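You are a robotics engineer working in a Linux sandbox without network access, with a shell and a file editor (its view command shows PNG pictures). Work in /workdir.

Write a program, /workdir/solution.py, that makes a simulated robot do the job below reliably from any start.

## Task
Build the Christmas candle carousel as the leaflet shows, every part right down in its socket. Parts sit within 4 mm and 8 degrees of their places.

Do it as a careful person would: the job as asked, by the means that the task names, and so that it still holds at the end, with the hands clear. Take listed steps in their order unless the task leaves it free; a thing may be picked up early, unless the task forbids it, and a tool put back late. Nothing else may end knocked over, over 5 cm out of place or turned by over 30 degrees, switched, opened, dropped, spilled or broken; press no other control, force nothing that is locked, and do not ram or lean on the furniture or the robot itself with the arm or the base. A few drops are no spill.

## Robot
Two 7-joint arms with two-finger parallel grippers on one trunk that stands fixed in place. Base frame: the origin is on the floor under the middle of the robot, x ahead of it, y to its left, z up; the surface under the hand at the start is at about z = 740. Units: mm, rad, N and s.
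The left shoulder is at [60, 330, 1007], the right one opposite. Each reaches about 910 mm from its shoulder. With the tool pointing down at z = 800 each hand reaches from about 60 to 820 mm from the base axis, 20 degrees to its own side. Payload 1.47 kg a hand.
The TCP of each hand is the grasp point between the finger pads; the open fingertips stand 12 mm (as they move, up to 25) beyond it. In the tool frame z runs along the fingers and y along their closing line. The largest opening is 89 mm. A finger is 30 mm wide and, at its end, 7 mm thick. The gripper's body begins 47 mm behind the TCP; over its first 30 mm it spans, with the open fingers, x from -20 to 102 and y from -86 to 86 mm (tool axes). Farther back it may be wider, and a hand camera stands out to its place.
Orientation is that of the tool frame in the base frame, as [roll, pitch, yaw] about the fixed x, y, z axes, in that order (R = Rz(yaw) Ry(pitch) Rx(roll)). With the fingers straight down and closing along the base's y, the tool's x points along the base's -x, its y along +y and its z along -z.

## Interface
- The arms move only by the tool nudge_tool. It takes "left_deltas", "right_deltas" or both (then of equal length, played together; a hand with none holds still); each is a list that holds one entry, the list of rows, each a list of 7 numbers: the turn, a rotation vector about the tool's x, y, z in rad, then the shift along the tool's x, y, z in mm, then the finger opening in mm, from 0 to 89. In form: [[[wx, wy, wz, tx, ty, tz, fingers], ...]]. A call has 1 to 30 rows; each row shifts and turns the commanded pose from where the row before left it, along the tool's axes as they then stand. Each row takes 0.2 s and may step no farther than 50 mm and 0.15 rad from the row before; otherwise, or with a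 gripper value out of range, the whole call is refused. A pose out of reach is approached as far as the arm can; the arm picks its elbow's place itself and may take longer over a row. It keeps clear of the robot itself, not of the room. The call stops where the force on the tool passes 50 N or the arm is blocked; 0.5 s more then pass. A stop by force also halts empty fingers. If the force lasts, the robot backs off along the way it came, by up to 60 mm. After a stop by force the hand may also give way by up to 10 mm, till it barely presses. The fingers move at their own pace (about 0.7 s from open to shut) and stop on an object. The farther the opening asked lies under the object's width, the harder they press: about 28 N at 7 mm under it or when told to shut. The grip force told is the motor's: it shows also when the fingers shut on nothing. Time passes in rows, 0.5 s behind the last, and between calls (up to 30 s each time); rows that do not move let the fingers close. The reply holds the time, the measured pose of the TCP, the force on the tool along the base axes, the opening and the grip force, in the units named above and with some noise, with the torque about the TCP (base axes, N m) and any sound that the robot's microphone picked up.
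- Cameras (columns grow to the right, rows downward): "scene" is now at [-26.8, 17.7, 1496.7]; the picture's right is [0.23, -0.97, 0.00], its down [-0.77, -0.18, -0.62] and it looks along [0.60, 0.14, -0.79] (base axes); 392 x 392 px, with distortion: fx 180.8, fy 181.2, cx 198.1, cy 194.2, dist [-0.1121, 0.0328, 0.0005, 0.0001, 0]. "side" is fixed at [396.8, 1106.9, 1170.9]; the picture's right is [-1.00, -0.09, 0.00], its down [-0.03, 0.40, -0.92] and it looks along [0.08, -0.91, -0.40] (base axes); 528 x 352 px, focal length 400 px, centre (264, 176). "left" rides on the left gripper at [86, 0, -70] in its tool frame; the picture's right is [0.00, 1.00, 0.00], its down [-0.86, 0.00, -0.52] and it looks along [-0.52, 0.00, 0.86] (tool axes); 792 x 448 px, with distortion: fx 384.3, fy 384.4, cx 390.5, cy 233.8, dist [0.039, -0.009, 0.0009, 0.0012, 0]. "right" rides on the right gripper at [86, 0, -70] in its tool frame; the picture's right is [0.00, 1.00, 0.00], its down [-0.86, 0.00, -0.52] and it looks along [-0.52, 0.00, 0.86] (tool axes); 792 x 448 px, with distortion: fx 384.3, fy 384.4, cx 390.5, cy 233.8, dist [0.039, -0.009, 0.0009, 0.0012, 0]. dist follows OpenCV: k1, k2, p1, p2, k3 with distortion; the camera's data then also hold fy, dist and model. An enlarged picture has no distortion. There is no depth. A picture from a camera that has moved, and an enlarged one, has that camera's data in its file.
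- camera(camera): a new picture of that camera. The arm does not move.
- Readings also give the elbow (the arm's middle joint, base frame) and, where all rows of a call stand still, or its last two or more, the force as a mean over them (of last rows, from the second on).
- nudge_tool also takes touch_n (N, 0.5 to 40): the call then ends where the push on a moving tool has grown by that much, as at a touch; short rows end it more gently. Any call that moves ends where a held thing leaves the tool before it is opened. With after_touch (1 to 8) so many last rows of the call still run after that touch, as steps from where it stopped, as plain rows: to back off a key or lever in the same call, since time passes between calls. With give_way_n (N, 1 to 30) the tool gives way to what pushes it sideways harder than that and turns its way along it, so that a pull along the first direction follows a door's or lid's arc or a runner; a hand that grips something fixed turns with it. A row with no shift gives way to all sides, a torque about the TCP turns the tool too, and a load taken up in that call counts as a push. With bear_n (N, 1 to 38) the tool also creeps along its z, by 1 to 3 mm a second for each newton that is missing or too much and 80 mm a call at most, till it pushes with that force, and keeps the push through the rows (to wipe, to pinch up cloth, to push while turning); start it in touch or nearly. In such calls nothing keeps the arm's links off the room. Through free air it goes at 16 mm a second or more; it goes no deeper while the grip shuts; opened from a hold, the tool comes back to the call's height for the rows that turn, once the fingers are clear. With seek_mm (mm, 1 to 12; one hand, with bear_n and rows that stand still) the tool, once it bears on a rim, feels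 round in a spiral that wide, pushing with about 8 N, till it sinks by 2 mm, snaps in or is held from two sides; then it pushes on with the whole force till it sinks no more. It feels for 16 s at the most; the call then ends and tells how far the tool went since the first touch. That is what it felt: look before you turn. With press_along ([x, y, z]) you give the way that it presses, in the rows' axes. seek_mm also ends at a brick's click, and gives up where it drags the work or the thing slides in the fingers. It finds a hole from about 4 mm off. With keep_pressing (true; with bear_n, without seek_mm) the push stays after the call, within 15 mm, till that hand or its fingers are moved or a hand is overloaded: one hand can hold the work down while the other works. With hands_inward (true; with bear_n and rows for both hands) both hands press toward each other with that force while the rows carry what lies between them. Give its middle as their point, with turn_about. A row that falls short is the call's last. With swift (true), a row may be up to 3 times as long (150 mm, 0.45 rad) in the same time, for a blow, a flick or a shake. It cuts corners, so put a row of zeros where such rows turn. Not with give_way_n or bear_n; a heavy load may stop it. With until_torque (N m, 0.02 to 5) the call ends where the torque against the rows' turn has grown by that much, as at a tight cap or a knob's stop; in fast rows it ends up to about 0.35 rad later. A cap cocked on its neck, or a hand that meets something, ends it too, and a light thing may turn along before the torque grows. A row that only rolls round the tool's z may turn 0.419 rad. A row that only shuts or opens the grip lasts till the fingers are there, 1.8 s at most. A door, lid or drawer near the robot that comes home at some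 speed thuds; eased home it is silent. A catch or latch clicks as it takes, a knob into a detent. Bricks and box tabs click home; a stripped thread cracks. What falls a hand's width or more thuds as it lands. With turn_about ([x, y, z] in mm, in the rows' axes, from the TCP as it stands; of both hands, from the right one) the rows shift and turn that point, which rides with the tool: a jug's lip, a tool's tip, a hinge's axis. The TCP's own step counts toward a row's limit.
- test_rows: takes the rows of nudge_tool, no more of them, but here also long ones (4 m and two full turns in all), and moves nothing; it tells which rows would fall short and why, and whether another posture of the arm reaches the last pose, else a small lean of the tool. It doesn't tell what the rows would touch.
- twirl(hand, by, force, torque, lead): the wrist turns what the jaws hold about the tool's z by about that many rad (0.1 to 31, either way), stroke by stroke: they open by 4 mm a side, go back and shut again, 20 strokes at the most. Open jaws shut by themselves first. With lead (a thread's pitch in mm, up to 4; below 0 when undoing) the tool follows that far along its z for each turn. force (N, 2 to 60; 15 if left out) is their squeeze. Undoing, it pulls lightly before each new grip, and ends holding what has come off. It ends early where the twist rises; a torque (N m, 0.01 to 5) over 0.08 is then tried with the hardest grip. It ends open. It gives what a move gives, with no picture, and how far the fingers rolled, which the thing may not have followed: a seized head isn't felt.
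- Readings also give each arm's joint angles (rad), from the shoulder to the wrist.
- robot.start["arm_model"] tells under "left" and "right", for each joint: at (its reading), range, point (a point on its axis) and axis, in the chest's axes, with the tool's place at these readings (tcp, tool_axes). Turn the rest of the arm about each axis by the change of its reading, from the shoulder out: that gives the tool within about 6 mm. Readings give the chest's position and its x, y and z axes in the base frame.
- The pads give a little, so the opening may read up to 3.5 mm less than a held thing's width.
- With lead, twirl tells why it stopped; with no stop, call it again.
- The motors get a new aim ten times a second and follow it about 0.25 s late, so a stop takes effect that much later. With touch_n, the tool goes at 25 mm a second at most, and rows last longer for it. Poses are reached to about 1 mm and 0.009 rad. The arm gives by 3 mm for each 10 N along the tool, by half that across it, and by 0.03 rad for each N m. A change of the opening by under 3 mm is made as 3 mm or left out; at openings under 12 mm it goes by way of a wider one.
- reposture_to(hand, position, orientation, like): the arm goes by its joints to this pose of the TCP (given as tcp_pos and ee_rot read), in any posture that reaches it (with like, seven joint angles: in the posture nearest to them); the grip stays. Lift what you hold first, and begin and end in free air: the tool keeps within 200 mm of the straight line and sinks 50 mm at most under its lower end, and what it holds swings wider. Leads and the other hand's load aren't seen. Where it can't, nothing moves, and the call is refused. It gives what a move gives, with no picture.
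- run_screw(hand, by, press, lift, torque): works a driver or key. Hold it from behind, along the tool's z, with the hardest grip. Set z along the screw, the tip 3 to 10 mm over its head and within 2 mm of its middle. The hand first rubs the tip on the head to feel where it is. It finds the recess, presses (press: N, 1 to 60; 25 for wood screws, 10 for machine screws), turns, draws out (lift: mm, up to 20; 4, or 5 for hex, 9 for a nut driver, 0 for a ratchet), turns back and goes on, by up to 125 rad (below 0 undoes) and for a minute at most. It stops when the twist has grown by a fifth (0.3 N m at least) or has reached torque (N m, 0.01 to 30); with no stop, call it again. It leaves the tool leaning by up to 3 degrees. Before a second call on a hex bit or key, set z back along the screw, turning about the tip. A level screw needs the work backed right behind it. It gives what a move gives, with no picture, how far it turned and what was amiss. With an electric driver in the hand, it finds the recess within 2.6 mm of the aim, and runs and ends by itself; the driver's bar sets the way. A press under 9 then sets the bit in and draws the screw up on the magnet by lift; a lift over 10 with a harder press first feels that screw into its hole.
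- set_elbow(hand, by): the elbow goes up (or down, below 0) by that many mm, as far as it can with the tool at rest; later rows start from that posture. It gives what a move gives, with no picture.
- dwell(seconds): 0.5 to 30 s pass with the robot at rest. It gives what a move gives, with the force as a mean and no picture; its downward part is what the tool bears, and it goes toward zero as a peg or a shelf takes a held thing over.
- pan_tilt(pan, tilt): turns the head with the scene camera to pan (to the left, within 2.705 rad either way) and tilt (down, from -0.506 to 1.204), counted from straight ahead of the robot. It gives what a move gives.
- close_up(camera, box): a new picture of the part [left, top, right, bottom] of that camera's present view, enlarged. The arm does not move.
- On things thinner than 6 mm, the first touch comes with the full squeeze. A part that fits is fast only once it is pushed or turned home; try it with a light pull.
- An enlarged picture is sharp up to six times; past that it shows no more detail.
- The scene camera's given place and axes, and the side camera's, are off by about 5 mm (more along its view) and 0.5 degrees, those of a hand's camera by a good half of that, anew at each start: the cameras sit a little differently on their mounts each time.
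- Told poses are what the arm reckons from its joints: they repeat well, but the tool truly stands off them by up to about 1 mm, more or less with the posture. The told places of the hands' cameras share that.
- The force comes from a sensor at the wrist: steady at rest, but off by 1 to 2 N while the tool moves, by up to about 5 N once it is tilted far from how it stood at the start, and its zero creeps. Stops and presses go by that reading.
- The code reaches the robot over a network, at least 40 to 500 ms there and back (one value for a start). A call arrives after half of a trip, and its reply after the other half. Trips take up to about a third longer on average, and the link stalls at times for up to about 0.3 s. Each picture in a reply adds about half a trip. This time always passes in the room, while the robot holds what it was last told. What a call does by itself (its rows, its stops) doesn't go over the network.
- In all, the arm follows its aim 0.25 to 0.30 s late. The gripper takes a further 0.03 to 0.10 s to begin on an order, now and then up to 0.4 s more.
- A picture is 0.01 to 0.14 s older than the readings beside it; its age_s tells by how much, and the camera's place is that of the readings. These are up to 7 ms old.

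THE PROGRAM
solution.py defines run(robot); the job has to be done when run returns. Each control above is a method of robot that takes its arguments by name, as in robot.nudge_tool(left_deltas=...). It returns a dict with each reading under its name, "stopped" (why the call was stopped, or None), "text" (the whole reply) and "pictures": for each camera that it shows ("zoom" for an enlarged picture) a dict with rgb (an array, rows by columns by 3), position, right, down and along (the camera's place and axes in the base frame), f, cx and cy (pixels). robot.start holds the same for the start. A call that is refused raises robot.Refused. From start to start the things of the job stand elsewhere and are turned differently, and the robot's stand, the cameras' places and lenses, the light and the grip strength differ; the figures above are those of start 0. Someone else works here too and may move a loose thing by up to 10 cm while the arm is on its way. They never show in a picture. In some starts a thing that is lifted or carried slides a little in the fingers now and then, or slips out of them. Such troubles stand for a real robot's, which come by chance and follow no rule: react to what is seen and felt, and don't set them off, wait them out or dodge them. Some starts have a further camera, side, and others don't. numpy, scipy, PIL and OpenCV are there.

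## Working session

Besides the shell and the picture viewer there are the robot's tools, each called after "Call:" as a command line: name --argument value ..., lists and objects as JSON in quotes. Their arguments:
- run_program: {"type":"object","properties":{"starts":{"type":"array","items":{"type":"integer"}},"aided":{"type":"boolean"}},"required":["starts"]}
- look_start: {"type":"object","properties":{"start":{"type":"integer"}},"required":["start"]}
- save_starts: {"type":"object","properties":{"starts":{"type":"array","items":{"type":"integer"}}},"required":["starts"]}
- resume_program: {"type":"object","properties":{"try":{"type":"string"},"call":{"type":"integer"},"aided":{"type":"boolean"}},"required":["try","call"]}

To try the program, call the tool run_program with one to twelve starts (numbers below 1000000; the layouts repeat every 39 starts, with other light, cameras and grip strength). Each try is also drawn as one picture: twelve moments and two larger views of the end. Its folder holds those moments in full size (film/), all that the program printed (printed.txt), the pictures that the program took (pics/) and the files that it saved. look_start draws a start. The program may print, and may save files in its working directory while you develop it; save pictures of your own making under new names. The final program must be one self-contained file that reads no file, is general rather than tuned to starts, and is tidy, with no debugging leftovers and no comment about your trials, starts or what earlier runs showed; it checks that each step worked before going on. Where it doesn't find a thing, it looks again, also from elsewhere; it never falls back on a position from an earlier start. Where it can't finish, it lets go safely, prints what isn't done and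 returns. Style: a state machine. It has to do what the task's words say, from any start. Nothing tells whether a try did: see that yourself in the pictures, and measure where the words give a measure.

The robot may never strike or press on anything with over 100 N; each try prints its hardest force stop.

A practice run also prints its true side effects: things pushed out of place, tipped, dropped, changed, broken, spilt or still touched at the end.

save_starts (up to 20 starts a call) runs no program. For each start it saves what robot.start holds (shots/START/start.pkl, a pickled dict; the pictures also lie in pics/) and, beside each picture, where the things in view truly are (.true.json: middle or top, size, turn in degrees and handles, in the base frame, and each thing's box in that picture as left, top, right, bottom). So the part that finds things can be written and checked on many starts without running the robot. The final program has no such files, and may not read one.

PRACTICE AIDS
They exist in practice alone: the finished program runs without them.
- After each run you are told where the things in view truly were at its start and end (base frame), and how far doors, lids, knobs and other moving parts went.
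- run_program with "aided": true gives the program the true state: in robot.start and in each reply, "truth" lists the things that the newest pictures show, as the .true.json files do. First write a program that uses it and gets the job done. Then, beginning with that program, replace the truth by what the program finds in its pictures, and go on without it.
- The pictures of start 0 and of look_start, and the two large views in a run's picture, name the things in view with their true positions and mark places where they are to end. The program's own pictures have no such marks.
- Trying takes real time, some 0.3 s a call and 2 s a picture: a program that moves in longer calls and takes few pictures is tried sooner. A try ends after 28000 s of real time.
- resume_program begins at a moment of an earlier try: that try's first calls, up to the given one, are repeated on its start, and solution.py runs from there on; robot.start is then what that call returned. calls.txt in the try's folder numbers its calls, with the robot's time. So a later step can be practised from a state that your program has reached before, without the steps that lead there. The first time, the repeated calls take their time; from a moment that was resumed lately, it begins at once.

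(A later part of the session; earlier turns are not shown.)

```bash
cd /workdir && ls && wc -l src/*.py && cat src/a_geom.py src/b_models.py
```

```text
build.py
dev.py
devrun.py
ed.py
explib.py
lg.py
lv.py
mont.py
off.py
pics
pm.py
rot.py
rp.py
runs
shots
solution.py
src
start0
sv.py
t1.py
t10.py
t11.py
t12.py
t13.py
t14.py
t15.py
t16.py
t17.py
t18.py
t19.py
t2.py
t20.py
t3.py
t4.py
t5.py
t6.py
t7.py
t8.py
t9.py
tmp
topmap.py
x1.py
x2.py
x3.py
  168 src/a_geom.py
  157 src/b_models.py
  247 src/c_fit.py
  213 src/d_arm.py
  379 src/e_find.py
  342 src/f_plan.py
  105 src/g_work.py
  242 src/h_job.py
 1853 total
import copy
import enum
import functools
import itertools

import cv2
import numpy as np
from scipy import ndimage, optimize
from scipy.spatial import cKDTree
from scipy.spatial.transform import Rotation

PI = np.pi
X, Y, Z = np.eye(3)


# ---------------------------------------------------------------- rigid motions

def rot(vector):
    return Rotation.from_rotvec(vector).as_matrix()


def rotvec(R):
    return Rotation.from_matrix(R).as_rotvec()


def frame(p=(0, 0, 0), R=None):
    T = np.eye(4)
    T[:3, 3] = p
    if R is not None:
        T[:3, :3] = R
    return T


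def flat(x, y, z, yaw=0.0):
    return frame((x, y, z), rot(Z * yaw))


def inv(T):
    return frame(-T[:3, :3].T @ T[:3, 3], T[:3, :3].T)


def apply(T, points):
    return np.asarray(points, float) @ T[:3, :3].T + T[:3, 3]


def shifted(T, by):
    return frame(T[:3, 3] + by, T[:3, :3])


def turned(T, vector, about):
    """T turned by a rotation vector about a point."""
    R = rot(vector)
    return frame(about + R @ (T[:3, 3] - about), R @ T[:3, :3])


def unit(v):
    return v / np.maximum(np.linalg.norm(v, axis=-1, keepdims=True), 1e-12)


def norm(v):
    return float(np.linalg.norm(v))


def heading(angle):
    return np.array([np.cos(angle), np.sin(angle), 0.0])


def bearing_of(v):
    return float(np.arctan2(v[1], v[0]))


def wrap(angle, period=2 * PI):
    return (angle + period / 2) % period - period / 2


def angle_between(a, b):
    return float(np.arctan2(norm(np.cross(a, b)), np.dot(a, b)))


def swing(a, b):
    """The shortest rotation vector that takes direction a to b."""
    return unit(np.cross(a, b)) * angle_between(a, b)


# ---------------------------------------------------------------- meshes

class Mesh:
    """Triangles with a material each, and the edges that can show in a picture."""

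    def __init__(self, *pieces):
        starts = np.cumsum([0] + [len(p[0]) for p in pieces])
        self.V = np.vstack([p[0] for p in pieces])
        self.pieces = [p[0] for p in pieces]
        self.F = np.vstack([p[1] + s for p, s in zip(pieces, starts)])
        self.material = np.concatenate([np.full(len(p[1]), p[2]) for p in pieces])
        a, b, c = (self.V[self.F[:, k]] for k in range(3))
        across = np.cross(b - a, c - a)
        self.area = np.linalg.norm(across, axis=1) / 2
        self.normal = unit(across)
        faces = {}
        for k, (i, j, m) in enumerate(self.F):
            if self.area[k] > 1e-6:
                for edge in ((i, j), (j, m), (m, i)):
                    faces.setdefault((min(edge), max(edge)), []).append(k)
        self.E = np.array(list(faces))
        self.sides = np.array([(f[0], f[-1]) for f in faces.values()])
        bend = np.sum(self.normal[self.sides[:, 0]] * self.normal[self.sides[:, 1]], 1)
        self.crease = (bend < 0.8) | (self.sides[:, 0] == self.sides[:, 1])
        self.middle = (self.V.min(0) + self.V.max(0)) / 2
        self.radius = np.linalg.norm(self.V - self.middle, axis=1).max()
        self.samples = {}

    def surface(self, spacing):
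        """Points spread over the surface, with the face that each lies on."""
        if spacing not in self.samples:
            random = np.random.default_rng(0)
            count = int(12 * self.area.sum() / spacing ** 2) + 1
            face = random.choice(len(self.F), count, p=self.area / self.area.sum())
            points = np.einsum('nk,nkd->nd', random.dirichlet([1, 1, 1], count), self.V[self.F[face]])
            _, keep = np.unique(np.round(points / spacing), axis=0, return_index=True)
            self.samples[spacing] = points[keep], face[keep]
        return self.samples[spacing]


def lathe(profile, material, at=(0, 0), n=32):
    """A solid of revolution; the profile (radius, z) runs outward along the bottom and then up."""
    a = np.arange(n) * 2 * PI / n
    grow = 2 / (1 + np.cos(PI / n))
    V = np.vstack([np.c_[at[0] + grow * r * np.cos(a), at[1] + grow * r * np.sin(a), np.full(n, z)]
                   for r, z in profile])
    i, j = np.arange(n), (np.arange(n) + 1) % n
    F = []
    for k in range(len(profile) - 1):
        low, high = k * n, k * n + n
        if profile[k][0] == 0:
            F.append(np.c_[np.full(n, low), high + j, high + i])
        elif profile[k + 1][0] == 0:
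            F.append(np.c_[low + i, low + j, np.full(n, high)])
        else:
            F += [np.c_[low + i, low + j, high + j], np.c_[low + i, high + j, high + i]]
    return V, np.vstack(F), material


def prism(outline, low, high, material, T=np.eye(4)):
    """An upright prism on a counter-clockwise outline that can be seen whole from its middle."""
    outline = np.asarray(outline, float)
    n = len(outline)
    ring = np.vstack([outline, outline.mean(0)])
    V = np.vstack([np.c_[ring, np.full(n + 1, low)], np.c_[ring, np.full(n + 1, high)]])
    i, j, m = np.arange(n), (np.arange(n) + 1) % n, np.full(n, n)
    up = n + 1
    F = np.vstack([np.c_[m, j, i], np.c_[i, j, j + up], np.c_[i, j + up, i + up], np.c_[m, i, j] + up])
    return apply(T, V), F, material


def block(xs, ys, zs, material, T=np.eye(4)):
    return prism([(xs[0], ys[0]), (xs[1], ys[0]), (xs[1], ys[1]), (xs[0], ys[1])], *zs, material, T)


def patch(outline, z, material, T=np.eye(4)):
    """A mark on a face that looks up, such as a stripe or the mouth of a hole."""
    n = len(outline)
    V = np.c_[np.asarray(outline, float), np.full(n, z)]
    return apply(T, V), np.c_[np.zeros(n - 2, int), np.arange(1, n - 1), np.arange(2, n)], material


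def ring_of(radius, count, phase=0.0):
    return [radius * heading(phase + 2 * PI * k / count)[:2] for k in range(count)]


# ---------------------------------------------------------------- the parts (mm, in their own axes)

TABLE, WOOD, RED, BROWN, BRASS, WHITE, FIR, DARK = range(8)

SOCKET_RADIUS, CUP_RADIUS, RING_RADIUS, HOLE_RADIUS = 69.0, 85.0, 31.0, 21.0
SHAFT_TOP = 185.0
BLADE = frame((0, 0, 5.75), rot(X * np.radians(28)))


def square(x, y, half):
    return [(x - half, y - half), (x + half, y - half), (x + half, y + half), (x - half, y + half)]


def base_mesh():
    socket = [(11, 20), (11, 32.7), (10, 33.7), (4.15, 33.7), (4.15, 21)]
    cup = [(13.5, 20), (13.5, 20.7), (9.9, 20.7), (9.9, 36), (8.25, 36), (7.6, 35), (7.6, 21)]
    return Mesh(lathe([(0, 0), (100, 0), (100, 16.8), (97, 20), (0, 20)], BROWN, n=64),
                lathe([(8, 20), (8, 42), (4.2, 42), (2.6, 40), (2.6, 21)], BRASS, n=24),
                *[lathe(socket, RED, at, n=24) for at in ring_of(SOCKET_RADIUS, 4, PI / 4)],
                *[lathe(cup, BRASS, at, n=24) for at in ring_of(CUP_RADIUS, 4)])


def turntable_mesh():
    ring = [(14.05, 30), (14.05, 36.4), (12.4, 36.4), (12.0, 35.6), (12.0, 30)]
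    return Mesh(lathe([(0, 0), (1.7, 0), (2.4, 0.8), (2.4, 24)], BRASS, n=12),
                lathe([(0, 24), (48, 24), (48, 29.2), (47.2, 30), (0, 30)], WHITE, n=48),
                lathe([(6.9, 30), (6.9, 58.5), (5, 60.7), (0, 60.7)], WOOD, n=24),
                lathe([(2.35, 60.7), (2.35, 184.2), (1.6, 185), (0, 185)], BRASS, n=16),
                *[lathe(ring, RED, at) for at in ring_of(RING_RADIUS, 3)])


def tree_mesh():
    crown = [(8.8, 10.3), (13.45, 13.2), (13.45, 17.1), (9.8, 25.5), (11.45, 26.3), (11.45, 30.3),
             (8, 39), (9, 41.3), (9, 43.7), (0.75, 59), (0, 59)]
    return Mesh(lathe([(0, 0), (11.1, 0), (11.1, 8.3), (8.8, 10.3)], WOOD, n=24), lathe(crown, FIR, n=24))


def post_mesh():
    half = [(0, 0), (2.8, 0), (4, 1.2), (4, 12), (8, 12), (8, 20), (5.5, 24.2), (7.85, 29), (5.9, 34.5),
            (6.95, 50), (7.35, 67)]
    return Mesh(lathe(half + [(r, 134 - z) for r, z in half[-2::-1]], WOOD, n=20))


def cross_mesh():
    def boss(hole, radius, at=(0, 0)):
        return lathe([(hole, 12), (hole, 0), (radius, 0), (radius, 12), (hole, 12)], RED, at, n=24)

    arms = [block((11, 60), (-8, 8), (0.1, 11.9), RED, flat(0, 0, 0, PI / 4 + k * PI / 2)) for k in range(4)]
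    return Mesh(boss(2.8, 15), *arms, *[boss(4.35, 12.5, at) for at in ring_of(SOCKET_RADIUS, 4, PI / 4)])


def candle_mesh():
    return Mesh(lathe([(0, 0), (6, 0), (6.9, 1), (6.9, 66.9), (4, 70), (0, 70)], RED, n=20),
                lathe([(0.6, 70), (0.6, 77), (0, 77)], WHITE, n=6))


def hub_mesh():
    holes = [patch(square(HOLE_RADIUS, 0, 3.12), 20.02, DARK, flat(0, 0, 0, k * PI / 3)) for k in range(6)]
    return Mesh(lathe([(0, 0), (28, 0), (28, 20), (0, 20)], WOOD, n=48), *holes)


def vane_mesh():
    half = [(30, 11.05), (84.4, 22), (91.4, 21.1), (96.7, 17.3), (99.45, 12.4), (100.15, 7.5)]
    return Mesh(block((-3.03, 3.03), (-3.03, 3.03), (-13.5, 0), WOOD),
                block((-3.65, 33.8), (-3.95, 3.95), (0, 11.65), WOOD),
                prism([(x, -y) for x, y in half] + half[::-1], -0.95, 0.95, WOOD, BLADE),
                patch([(80.1, -17), (87.1, -18), (87.1, 18), (80.1, 17)], 0.98, RED, BLADE))


def post_rack_mesh():
    return Mesh(block((-90.3, 90.3), (-42.7, 42.7), (0, 18), WOOD))


def vane_rack_mesh():
    return Mesh(block((-90.4, 90.4), (-25.4, 25.4), (0, 22), WOOD))


def stand_mesh():
    return Mesh(block((-37.7, 37.7), (-37.7, 37.7), (0, 24), WOOD))


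def leaflet_mesh():
    board = frame((0, 0, 1), rot(-Y * np.radians(60)))
    return Mesh(block((0, 193), (-210, 210), (0, 2), WHITE), block((0, 297), (-210, 210), (-3, 1), WHITE, board))


def fingertip(gap):
    """How far the fingertips stand beyond the TCP at this opening."""
    return float(np.sqrt(54.9 ** 2 - (gap / 2 - 9) ** 2)) - 29.9


def finger_boxes(gap):
    """One finger's pad, blade, backing, pivot and link, then the other's, as (x, y, z) spans in the tool frame."""
    tip, inner = fingertip(gap) - 0.4, gap / 2
    one = [((-14.3, 14.3), (inner, inner + 2), (tip - 37, tip - 1.2)),
           ((-15, 15), (inner + 2, inner + 7.1), (tip - 37, tip)),
           ((-10, 10), (inner + 7.1, inner + 13.3), (tip - 37, tip - 12.3)),
           ((-15, 15), (inner, inner + 22), (tip - 56, tip - 35)),
           ((-15, 15), (inner, 55 + 0.36 * gap), (-75, tip - 54))]
    return one + [(xs, (-ys[1], -ys[0]), zs) for xs, ys, zs in one]


def finger_mesh(gap, grow=0.0, pieces=5):
    return Mesh(*[block(*np.add(spans, (-grow, grow)), DARK)
                  for k, spans in enumerate(finger_boxes(gap)) if k % 5 < pieces])


class Kind:
    """A kind of thing: its shape, how many there are, and the ways in which it may stand or lie.

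    period is the turn about its own z that leaves it the same (0 if any does). Each rest is a
    rotation and the height at which the thing is best seen from above when it rests so.
    """

    def __init__(self, name, mesh, count, period, rests, slots=()):
        self.name, self.mesh, self.count, self.period, self.slots = name, mesh, count, period, slots
        self.rests = [(self.resting(Rotation.from_euler('xyz', (roll, pitch, 0), degrees=True).as_matrix()), height)
                      for roll, pitch, height in rests]

    def resting(self, R):
        return frame((0, 0, -np.min(self.mesh.V @ R[2])), R)


TREE = Kind('tree', tree_mesh(), 3, 0, [(0, 0, 20), (0, 99, 15)])
POST = Kind('post', post_mesh(), 4, 0, [(0, 90, 10)])
CANDLE = Kind('candle', candle_mesh(), 4, 0, [(0, 0, 20), (0, 90, 10)])
VANE = Kind('vane', vane_mesh(), 6, 2 * PI, [(-30, 10, 10), (152, 0, 10)])
CROSS = Kind('cross', cross_mesh(), 1, PI / 2, [(0, 0, 10)])
HUB = Kind('hub', hub_mesh(), 1, PI / 3, [(0, 0, 20)])
TURNTABLE = Kind('turntable', turntable_mesh(), 1, 2 * PI / 3, [(0, 0, 30), (0, 26.6, 25), (0, 106.4, 40)])
BASE = Kind('base', base_mesh(), 1, PI / 2, [(0, 0, 20)])
POST_RACK = Kind('post rack', post_rack_mesh(), 1, PI, [(0, 0, 20)],
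                 [(kind, frame((x, y, z))) for kind, z in ((POST, 7), (CANDLE, 5))
                  for x in (-69, -23, 23, 69) for y in (-24, 24)])
VANE_RACK = Kind('vane rack', vane_rack_mesh(), 1, PI, [(0, 0, 20)],
                 [(VANE, flat(x, 18 * side, 22.2, side * PI / 2)) for x in (-64, 0, 64) for side in (-1, 1)])
STAND = Kind('stand', stand_mesh(), 1, PI / 2, [(0, 0, 20)])
LEAFLET = Kind('leaflet', leaflet_mesh(), 1, 2 * PI, [(0, 0, 0)])


class Seats:
    """Where a kind of part goes: the kind that holds it, the poses in that one's axes, and how deep it goes in."""

    def __init__(self, holder, poses, depth):
        self.holder, self.poses, self.depth = holder, poses, depth


SEATS = {
    TURNTABLE: Seats(BASE, [frame((0, 0, 20))], 22),
    TREE: Seats(TURNTABLE, [frame((*at, 30)) for at in ring_of(RING_RADIUS, 3)], 6.4),
    POST: Seats(BASE, [frame((*at, 21.7)) for at in ring_of(SOCKET_RADIUS, 4, PI / 4)], 12),
    CROSS: Seats(BASE, [frame((0, 0, 143.7))], 12),
    CANDLE: Seats(BASE, [frame((*at, 21)) for at in ring_of(CUP_RADIUS, 4)], 15),
    HUB: Seats(TURNTABLE, [frame((0, 0, 173))], 12),
    VANE: Seats(HUB, [flat(0, 0, 0, k * PI / 3) @ frame((HOLE_RADIUS, 0, 20.1)) for k in range(6)], 13.5)}
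```

```bash
cd /workdir && cat src/c_fit.py src/d_arm.py
```

```text
# ---------------------------------------------------------------- pictures and edge fitting

# Colours against the table's green: the logarithms of red / green, blue / green and brightness.
SWATCHES = np.array([
    (TABLE, 0, 0, 0), (TABLE, 0, 0, 0.3), (TABLE, -0.02, -0.03, -0.5), (TABLE, 0, -0.05, -1),
    (WOOD, 0.35, -0.11, 0.5), (WOOD, 0.4, -0.2, 0.1), (WOOD, 0.38, -0.24, -0.4),
    (RED, 0.8, 0.16, 0), (RED, 1.2, 0.15, -0.6), (RED, 0.6, 0.15, 0.2), (RED, 0.9, 0.1, -1),
    (BROWN, 0.62, -0.22, -0.15), (BROWN, 0.55, -0.1, 0.05), (BROWN, 0.68, -0.25, -0.8),
    (BRASS, 0.42, -0.9, 0), (BRASS, 0.38, -0.6, 0.3), (BRASS, 0.4, -0.7, -0.7),
    (WHITE, 0.24, 0.13, 0.6), (WHITE, 0.24, 0.13, 0.1),
    (FIR, -0.42, -0.37, -0.45), (FIR, -0.3, -0.3, -0.9),
    (DARK, 0.22, 0.14, -1.2), (DARK, 0.22, 0.14, -0.6)])


class Camera:
    """What has been learnt about a hand camera: how it sits on its mount and how it sees the table."""

    def __init__(self):
        self.correction = np.eye(4)
        self.greens = []

    def note_green(self, rgb):
        red, green, blue = np.log(rgb[::8, ::8].reshape(-1, 3) + 4.0).T
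        table = (green - (red + blue) / 2 > 0.1) & (green > max(np.median(green) - 0.5, 3.5)) & (green > red - 0.02)
        if table.mean() > 0.15:
            self.greens.append([np.median(c[table]) for c in (red, green, blue)])

    def materials(self, rgb):
        """The likeliest material at each pixel."""
        level = np.log(cv2.GaussianBlur(rgb.astype(np.float32), (0, 0), 0.8) + 4) - np.median(self.greens, 0)
        colour = level @ np.array([[1, 0, 0], [-1, -1, 0.3], [0, 1, 0]])
        swatches = SWATCHES[:, 1:] * [1, 1, 0.3]
        return SWATCHES[np.argmax(colour @ swatches.T - 0.5 * np.sum(swatches ** 2, 1), -1), 0].astype(np.uint8)


class View:
    """An undistorted picture from a hand camera, with the poses of the camera and the fingers."""

    def __init__(self, picture, told, camera, tool, gap):
        self.rgb = np.ascontiguousarray(picture['rgb'])
        self.f = picture['f']
        self.centre = np.array([picture['cx'], picture['cy']]) - 0.5
        self.size = np.array(self.rgb.shape[1::-1])
        self.told, self.camera, self.tool, self.gap = told, camera, tool, gap
        self.screens = [(finger_mesh(gap, 0.6), tool)]
        self.blurs = {}

    @property
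    def T(self):
        return self.told @ self.camera.correction

    def materials(self):
        return self.camera.materials(self.rgb)

    def cover(self, bodies):
        """The pixels in which these bodies show."""
        mask = np.zeros(self.rgb.shape[:2], np.uint8)
        for mesh, pose in bodies:
            for piece in mesh.pieces:
                seen = apply(inv(self.T) @ pose, piece)
                if seen[:, 2].max() > 20:
                    seen[:, 2] = np.maximum(seen[:, 2], 10)
                    cv2.fillConvexPoly(mask, cv2.convexHull(np.round(self.pixels(seen)).astype(np.int32)), 1)
        return mask > 0

    def pixels(self, seen):
        return self.f * seen[..., :2] / np.maximum(seen[..., 2:], 1.0) + self.centre

    def project(self, points):
        return self.pixels(apply(inv(self.T), points))

    def inside(self, uv, border=0):
        return np.all((uv >= border) & (uv <= self.size - 1 - border), axis=-1)

    def on_level(self, uv, z):
        """Where the rays of these pixels meet the level z."""
        xy = (np.asarray(uv, float) - self.centre) / self.f
        ray = np.concatenate([xy, np.ones_like(xy[..., :1])], -1) @ self.T[:3, :3].T
        return self.T[:3, 3] + ray * (z - self.T[2, 3]) / np.minimum(ray[..., 2:], -0.02)

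    def scale_at(self, point):
        """Pixels to the millimetre."""
        return self.f / max(apply(inv(self.T), point)[2], 20.0)

    def sample(self, uv, blur):
        if blur not in self.blurs:
            smooth = cv2.GaussianBlur(self.rgb.astype(np.float32), (0, 0), blur)
            self.blurs[blur] = np.sqrt(smooth / (smooth.mean() + 1) + 0.05)
        return np.stack([ndimage.map_coordinates(self.blurs[blur][..., k], [uv[..., 1], uv[..., 0]],
                                                 order=1, mode='nearest') for k in range(3)], -1)

    def hidden(self, seen, bodies):
        """Which of these points, in camera axes, lie behind one of the bodies (mesh, pose)."""
        out = np.zeros(len(seen), bool)
        ray = seen[:, :2] / seen[:, 2:]
        for mesh, pose in bodies if len(seen) else ():
            T = inv(self.T) @ pose
            middle = apply(T, mesh.middle)
            if np.linalg.norm(np.cross(unit(seen), middle), axis=1).min() > mesh.radius:
                continue
            corners = apply(T, mesh.V)[mesh.F]
            normal = mesh.normal @ T[:3, :3].T
            level = np.sum(normal * corners[:, 0], 1)
            front = (level < 0) & (corners[..., 2].min(1) > 5)
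            corners, normal, level = corners[front], normal[front], level[front]
            shape = corners[..., :2] / corners[..., 2:]
            low, high = shape.min(1), shape.max(1)
            i, k = np.nonzero((ray[:, None, 0] >= low[:, 0]) & (ray[:, None, 0] <= high[:, 0])
                              & (ray[:, None, 1] >= low[:, 1]) & (ray[:, None, 1] <= high[:, 1]))
            d = shape[k] - ray[i, None]
            e = np.roll(d, -1, axis=1)
            within = np.all(d[..., 0] * e[..., 1] - d[..., 1] * e[..., 0] <= 0, axis=1)
            toward = np.sum(normal[k] * seen[i], 1)
            before = (toward - level[k] < -0.25)
            out[i[within & before]] = True
        return out


def contour(view, mesh, pose, others=(), count=500):
    """Visible points of the mesh's outline and creases: edge, place along it, point and direction."""
    T = inv(view.T) @ pose
    eye = inv(T)[:3, 3]
    front = np.sum(mesh.normal * (eye - mesh.V[mesh.F[:, 0]]), 1) > 0
    one, two = front[mesh.sides[:, 0]], front[mesh.sides[:, 1]]
    edges = np.nonzero((one != two) | (mesh.crease & one))[0]
    ends = view.pixels(apply(T, mesh.V[mesh.E[edges]]))
    length = np.minimum(np.linalg.norm(ends[:, 1] - ends[:, 0], axis=1), 3000) + 1e-9
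    run = np.cumsum(length)
    marks = np.arange(1.0, run[-1], max(run[-1] / (2 * count), 3.0))
    k = np.searchsorted(run, marks)
    edge, along = edges[k], 1 - (run[k] - marks) / length[k]
    a, b = mesh.V[mesh.E[edge, 0]], mesh.V[mesh.E[edge, 1]]
    points = a + (b - a) * along[:, None]
    seen = apply(T, points)
    keep = np.nonzero((seen[:, 2] > 20) & view.inside(view.pixels(seen), 4))[0]
    keep = keep[~view.hidden(seen[keep], [(mesh, pose), *others, *view.screens])]
    return edge[keep], along[keep], points[keep], unit(b - a)[keep]


def edge_normals(view, pose, points, directions):
    uv = view.project(apply(pose, points))
    tangent = unit(view.project(apply(pose, points + 0.1 * directions)) - uv)
    return uv, np.c_[-tangent[:, 1], tangent[:, 0]]


def find_edges(view, uv, normal, reach):
    """The offset of the likeliest picture edge along each normal, and how clear it is (0 to 1)."""
    pitch = max(0.5, reach / 14)
    blur = 1.0 if reach < 8 else 1.6
    offsets = np.arange(-np.ceil(reach / pitch) - 2, np.ceil(reach / pitch) + 2.5) * pitch
    tangent = np.c_[normal[:, 1], -normal[:, 0]]
    line = uv[:, None] + offsets[:, None] * normal[:, None]
    colour = sum(view.sample(line + side * tangent[:, None], blur) for side in (-1.5, 0, 1.5)) / 3
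    slope = np.linalg.norm(colour[:, 2:] - colour[:, :-2], axis=2) / (2 * pitch)
    left, mid, right = slope[:, :-2], slope[:, 1:-1], slope[:, 2:]
    offsets = offsets[2:-2]
    merit = np.where((mid >= left) & (mid > right), np.sqrt(mid), 0) / (1 + 2 * (offsets / reach) ** 2)
    rows, best = np.arange(len(uv)), merit.argmax(1)
    a, b, c = left[rows, best], mid[rows, best], right[rows, best]
    found = offsets[best] + pitch * np.clip((a - c) / np.minimum(2 * (a - 2 * b + c), -1e-9), -0.5, 0.5)
    clear = np.clip((b - 0.006) / 0.02, 0, 1) * (merit[rows, best] > 0)
    return found, clear


def edge_misses(view, seen, normal, target):
    """By how many pixels each point misses its edge, and how that changes as the point moves."""
    depth = seen[:, 2:]
    slope = np.c_[normal, -np.sum(normal * seen[:, :2] / depth, 1)] * view.f / depth
    return np.sum(normal * (target - view.pixels(seen)), 1), slope


class Fit:
    """A fitted pose, the share of its outline's points that was found, and the edges that they met."""

    def __init__(self, pose, share=0.0, points=0, matches=()):
        self.pose, self.share, self.points, self.matches = pose, share, points, matches


def fit_pose(mesh, pose, views, spread, reach=3.0, others=(), pivot=None, expected=None, axes=np.eye(3)):
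    """Moves the pose until the mesh's edges lie on the pictures' edges.

    spread holds how far the pose may lie from the expected one: three turns (rad) and three
    shifts (mm) of the pivot along the axes. reach (mm) is how far edges are sought at first.
    """
    pivot = mesh.middle if pivot is None else pivot
    expected = pose if expected is None else expected
    axes = np.kron(np.eye(2), axes)
    prior = axes @ np.diag(1 / np.asarray(spread, float) ** 2) @ axes.T
    share, total, matches = 0.0, 0, []
    for width in (reach, reach * 0.7, reach * 0.45, reach * 0.25, reach * 0.12, 0, 0):
        matches = []
        for view in views:
            _, _, points, directions = contour(view, mesh, pose, others)
            if len(points):
                uv, normal = edge_normals(view, pose, points, directions)
                pixels = max(width * view.scale_at(apply(pose, pivot)), 2.5)
                found, clear = find_edges(view, uv, normal, pixels)
                matches.append((view, points, normal, uv + found[:, None] * normal, clear, pixels))
        if not matches:
            return Fit(pose)
        for _ in range(4):
            centre = apply(pose, pivot)
            information = prior.copy()
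            pull = prior @ np.r_[rotvec(expected[:3, :3] @ pose[:3, :3].T), apply(expected, pivot) - centre]
            good = total = 0
            for view, points, normal, target, clear, pixels in matches:
                world = apply(pose, points)
                miss, slope = edge_misses(view, apply(inv(view.T), world), normal, target)
                slope = slope @ view.T[:3, :3].T
                J = np.c_[np.cross(world - centre, slope), slope]
                scale = pixels / 3.5
                weight = clear / (1 + (miss / scale) ** 2) ** 2 / (2 * scale) ** 2
                information += J.T @ (J * weight[:, None])
                pull += J.T @ (miss * weight)
                good += np.sum((clear > 0.1) & (np.abs(miss) < max(1.4, 0.2 * view.scale_at(centre))))
                total += len(miss)
            step = np.linalg.solve(information, pull)
            pose = shifted(turned(pose, step[:3], centre), step[3:])
            share = good / total
    return Fit(pose, share, total, matches)


def slide_to_edges(view, mesh, pose, spread, reach, others=()):
    """Shifts the pose by up to reach mm across the picture, to where its outline meets most edges."""
    _, _, points, directions = contour(view, mesh, pose, others, count=200)
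    if len(points) < 10:
        return pose
    uv, normal = edge_normals(view, pose, points, directions)
    centre = apply(pose, points).mean(0)
    pixels = reach * view.scale_at(centre)
    pitch = max(1.0, pixels / 16)
    smooth = cv2.GaussianBlur(view.rgb.astype(np.float32), (0, 0), max(1.0, 0.6 * pitch))
    smooth = np.sqrt(smooth / (smooth.mean() + 1) + 0.05)
    gy, gx = np.gradient(smooth, axis=(0, 1))
    steps = np.arange(-np.ceil(pixels / pitch), np.ceil(pixels / pitch) + 1) * pitch
    grid = np.array(list(itertools.product(steps, steps)))
    u, v = np.moveaxis(np.clip(np.round(uv + grid[:, None]).astype(int), 0, view.size - 1), -1, 0)
    across = np.linalg.norm(gx[v, u] * normal[:, :1] + gy[v, u] * normal[:, 1:], axis=-1)
    along = np.linalg.norm(gx[v, u] * normal[:, 1:] - gy[v, u] * normal[:, :1], axis=-1)
    score = np.clip(across - along, 0, 0.05 / max(1.0, 0.6 * pitch)).mean(1)
    best = grid[np.argmax(score * (1 - 0.1 * np.sum(grid ** 2, 1) / pixels ** 2))]
    J = (view.project(centre + np.eye(3)) - view.project(centre)).T
    cover = np.diag(np.asarray(spread[3:], float) ** 2)
    return shifted(pose, cover @ J.T @ np.linalg.solve(J @ cover @ J.T + 0.25 * np.eye(2), best))


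# ---------------------------------------------------------------- the arms

class Trouble(Exception):
    """A step did not go as planned."""


class Kinematics:
    """Forward and inverse kinematics of one arm, for many poses at once."""

    def __init__(self, model, chest):
        self.at = np.array(model['at'])
        self.limits = np.array(model['range'])
        self.points = apply(chest, model['point'])
        self.axes = unit(np.array(model['axis']) @ chest[:3, :3].T)
        self.tool = chest @ frame(model['tcp'], Rotation.from_matrix(np.transpose(model['tool_axes'])).as_matrix())
        self.shoulder = self.points[1]

    def forward(self, q):
        """Tool rotation and position, and each joint's point and axis."""
        R, p = np.tile(np.eye(3), (len(q), 1, 1)), np.zeros((len(q), 3))
        points, axes = [], []
        for k, (point, axis) in enumerate(zip(self.points, self.axes)):
            points.append(R @ point + p)
            axes.append(R @ axis)
            K = np.cross(np.eye(3), axis)
            a = (q[:, k] - self.at[k])[:, None, None]
            R = R @ (np.eye(3) + np.sin(a) * K + (1 - np.cos(a)) * (K @ K))
            p = points[-1] - R @ point
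        return R @ self.tool[:3, :3], R @ self.tool[:3, 3] + p, np.stack(points, 1), np.stack(axes, 1)

    def poses(self, q):
        R, p, _, _ = self.forward(q)
        out = np.tile(np.eye(4), (len(q), 1, 1))
        out[:, :3, :3], out[:, :3, 3] = R, p
        return out

    def strain(self, q):
        """How awkward each posture is: near a joint's limit, stretched, or with the wrist straight."""
        spare = np.minimum(q - self.limits[:, 0], self.limits[:, 1] - q)
        return (np.sum(np.maximum(0, 1 - spare / 0.5) ** 2, 1) + 4 * np.maximum(0, 1.2 - q[:, 3]) ** 2
                + 6 * np.maximum(0, 0.35 - np.abs(q[:, 5])) + 0.03 * q[:, 6] ** 2 + 0.1 * q[:, 4] ** 2)

    def seed(self, poses):
        """An elbow-up posture near each pose."""
        z = poses[:, :3, 2]
        out = poses[:, :3, 3] - 247 * z - self.shoulder
        azimuth = np.arctan2(out[:, 1], out[:, 0])
        q = np.tile([0, 0.4, 0, 1.6, 0, 1.2, 0], (len(poses), 1))
        q[:, 0] = azimuth * self.axes[0, 2]
        q[:, 5] -= 0.7 * (z[:, 0] * np.cos(azimuth) + z[:, 1] * np.sin(azimuth))
        R, _, _, axes = self.forward(q)
        x, wanted = R[:, :, 0], poses[:, :3, 0]
        q[:, 6] = np.arctan2(np.sum(np.cross(x, wanted) * axes[:, 6], 1), np.sum(x * wanted, 1))
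        return q

    def solve(self, poses, start=None, rounds=22):
        """Joint angles for the poses, and for each whether it is reached with room to spare."""
        poses = np.asarray(poses)
        q = self.seed(poses) if start is None else np.array(start, float)
        low, high = self.limits[:, 0] + 0.1, self.limits[:, 1] - 0.1
        low[3] = 0.56
        for k in range(rounds + 1):
            R, p, points, axes = self.forward(q)
            miss = np.c_[(poses[:, :3, 3] - p) / 300, rotvec(poses[:, :3, :3] @ R.transpose(0, 2, 1))]
            if k == rounds:
                break
            J = np.concatenate([np.cross(axes, p[:, None] - points) / 300, axes], 2).transpose(0, 2, 1)
            back = J.transpose(0, 2, 1) @ np.linalg.inv(J @ J.transpose(0, 2, 1) + 0.001 * np.eye(6))
            ease = -q * [0, 0, 0.5, 0, 0.1, 0, 0] * (k < rounds - 5)
            step = ease + (back @ (miss - (J @ ease[..., None])[..., 0])[..., None])[..., 0]
            q = np.clip(q + step / np.maximum(1, np.abs(step).max(1, keepdims=True) / 0.4), low, high)
        return q, np.linalg.norm(miss, axis=1) < 0.004


class Arm:
    """One arm with its gripper and camera."""

    def __init__(self, robot, side, readings):
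        self.robot, self.side, self.readings = robot, side, readings
        start = robot.start
        chest = frame(start['chest position'], np.transpose(start['chest axes']))
        self.kinematics = Kinematics(start['arm_model'][side], chest)
        self.lens = start['pictures'][side]
        self.told_mount = inv(self.pose) @ camera_pose(self.lens)
        self.camera = Camera()
        self.aim = self.pose
        self.opening = float(self.reading('finger_gap'))
        self.other = None
        self.parked = None
        self.held, self.hold = None, None

    def reading(self, name):
        return self.readings[f'{self.side}_{name}']

    @property
    def pose(self):
        return frame(self.reading('tcp_pos'), Rotation.from_euler('xyz', self.reading('ee_rot')).as_matrix())

    @property
    def joints(self):
        return np.array(self.reading('joint angles'))

    @property
    def force(self):
        return np.array(self.reading('force'))

    @property
    def gap(self):
        return self.reading('finger_gap')

    @property
    def mount(self):
        return self.told_mount @ self.camera.correction

    def take(self, reply):
        self.readings.update(reply)
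        if self.held:
            self.held.pose = self.pose @ self.hold
        return reply['stopped']

    def off(self, pose):
        """How far the tool stands from a pose, in mm and rad."""
        error = inv(self.pose) @ pose
        return norm(error[:3, 3]), norm(rotvec(error[:3, :3]))

    def move(self, *poses, step=40.0, turn=0.12, opening=None, still=0, **options):
        """Goes through the poses on straight lines. Returns why it was stopped, or None."""
        if opening is not None:
            self.opening = float(np.clip(opening, 0, 89))
        rows = []
        for pose in poses:
            way = pose[:3, 3] - self.aim[:3, 3]
            twist = rotvec(self.aim[:3, :3].T @ pose[:3, :3])
            n = max(1, int(np.ceil(max(norm(way) / step, norm(twist) / turn))))
            for k in range(n):
                R = self.aim[:3, :3] @ rot(twist * k / n)
                rows.append([*(twist / n), *(R.T @ way / n), self.opening])
            self.aim = pose
        rows += [[0, 0, 0, 0, 0, 0, self.opening]] * still
        stopped = None
        while rows and not stopped:
            chunk, rows = np.array(rows[:30], float).tolist(), rows[30:]
            stopped = self.take(self.robot.nudge_tool(**{self.side + '_deltas': [chunk]}, **options))
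        distance, angle = self.off(self.aim)
        if stopped or distance > 3 or angle > 0.025:
            self.aim = frame(self.pose[:3, 3], (self.pose if angle > 0.025 else self.aim)[:3, :3])
        return stopped

    def shift(self, by, **options):
        return self.move(shifted(self.aim, by), **options)

    def grip(self, opening, still=2):
        return self.move(opening=opening, still=still)

    def settle(self, pose, point=(0, 0, 0), tolerance=0.3):
        """Brings a point of the tool frame closely to where it lies at this pose.

        The joints move in steps of up to a millimetre, so the tool comes down with slightly
        different tilts until one of them lands near enough.
        """
        goal, nominal = apply(pose, point), self.aim
        for attempt in range(14):
            here, askew = apply(self.pose, point), self.off(pose)[1] > 0.011
            miss = goal - here
            if norm(miss[:2]) < tolerance * (1 + 0.06 * attempt) and abs(miss[2]) < 1 and not askew:
                break
            nominal = turned(nominal, askew * rotvec(pose[:3, :3] @ self.pose[:3, :3].T), here)
            nominal = shifted(nominal, miss * (1 if norm(miss) > 1.2 else 0.4))
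            aim = turned(nominal, 0.0025 * heading(2.4 * attempt), goal)
            stopped = self.move(shifted(aim, 3 * Z), aim, step=12)
            if stopped:
                raise Trouble(f'the {self.side} hand was stopped: {stopped}')
        note('   settle', attempt, miss.round(2), round(self.off(pose)[1], 4))  # DBG

    def press(self, direction, force, **options):
        stopped = self.move(still=5, bear_n=force, press_along=(direction @ self.aim[:3, :3]).tolist(), **options)
        self.aim = frame(self.pose[:3, 3], self.aim[:3, :3])
        return stopped

    def reposture(self, pose, joints):
        self.take(self.robot.reposture_to(hand=self.side, position=pose[:3, 3].tolist(),
                                          orientation=Rotation.from_matrix(pose[:3, :3]).as_euler('xyz').tolist(),
                                          like=[float(a) for a in joints]))
        self.aim = pose if self.off(pose)[0] < 2.5 else self.pose

    def rest(self):
        self.take(self.robot.dwell(seconds=0.5))

    def photo(self, points=None, border=12):
        """A picture from the hand camera, enlarged on these points."""
        height, width = self.lens['rgb'].shape[:2]
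        low, high = np.zeros(2), np.array([width, height], float)
        if points is not None:
            seen = apply(inv(self.pose @ self.mount), points)
            uv = self.lens['f'] * seen[:, :2] / np.maximum(seen[:, 2:], 20) + [self.lens['cx'], self.lens['cy']]
            a, b = np.clip(uv.min(0) - border, low, high), np.clip(uv.max(0) + border, low, high)
            half = high / 2 * max(((b - a) / high).max(), 0.18)
            middle = np.clip((a + b) / 2, half, high - half)
            low, high = middle - half, middle + half
        picture = self.robot.close_up(camera=self.side, box=[int(round(c)) for c in (*low, *high)])['pictures']['zoom']
        return View(picture, camera_pose(picture), self.camera, self.pose, self.gap)


def camera_pose(picture):
    axes = np.transpose([picture['right'], picture['down'], picture['along']])
    return frame(picture['position'], Rotation.from_matrix(axes).as_matrix())


def tool_axes(azimuth, lean=0.0, roll=0.0):
    """Fingers down with the camera toward the azimuth, then leaning so that they point that way."""
    return rot(Z * azimuth) @ rot(-Y * lean) @ rot(X * roll) @ np.diag([1.0, -1.0, -1.0])
```

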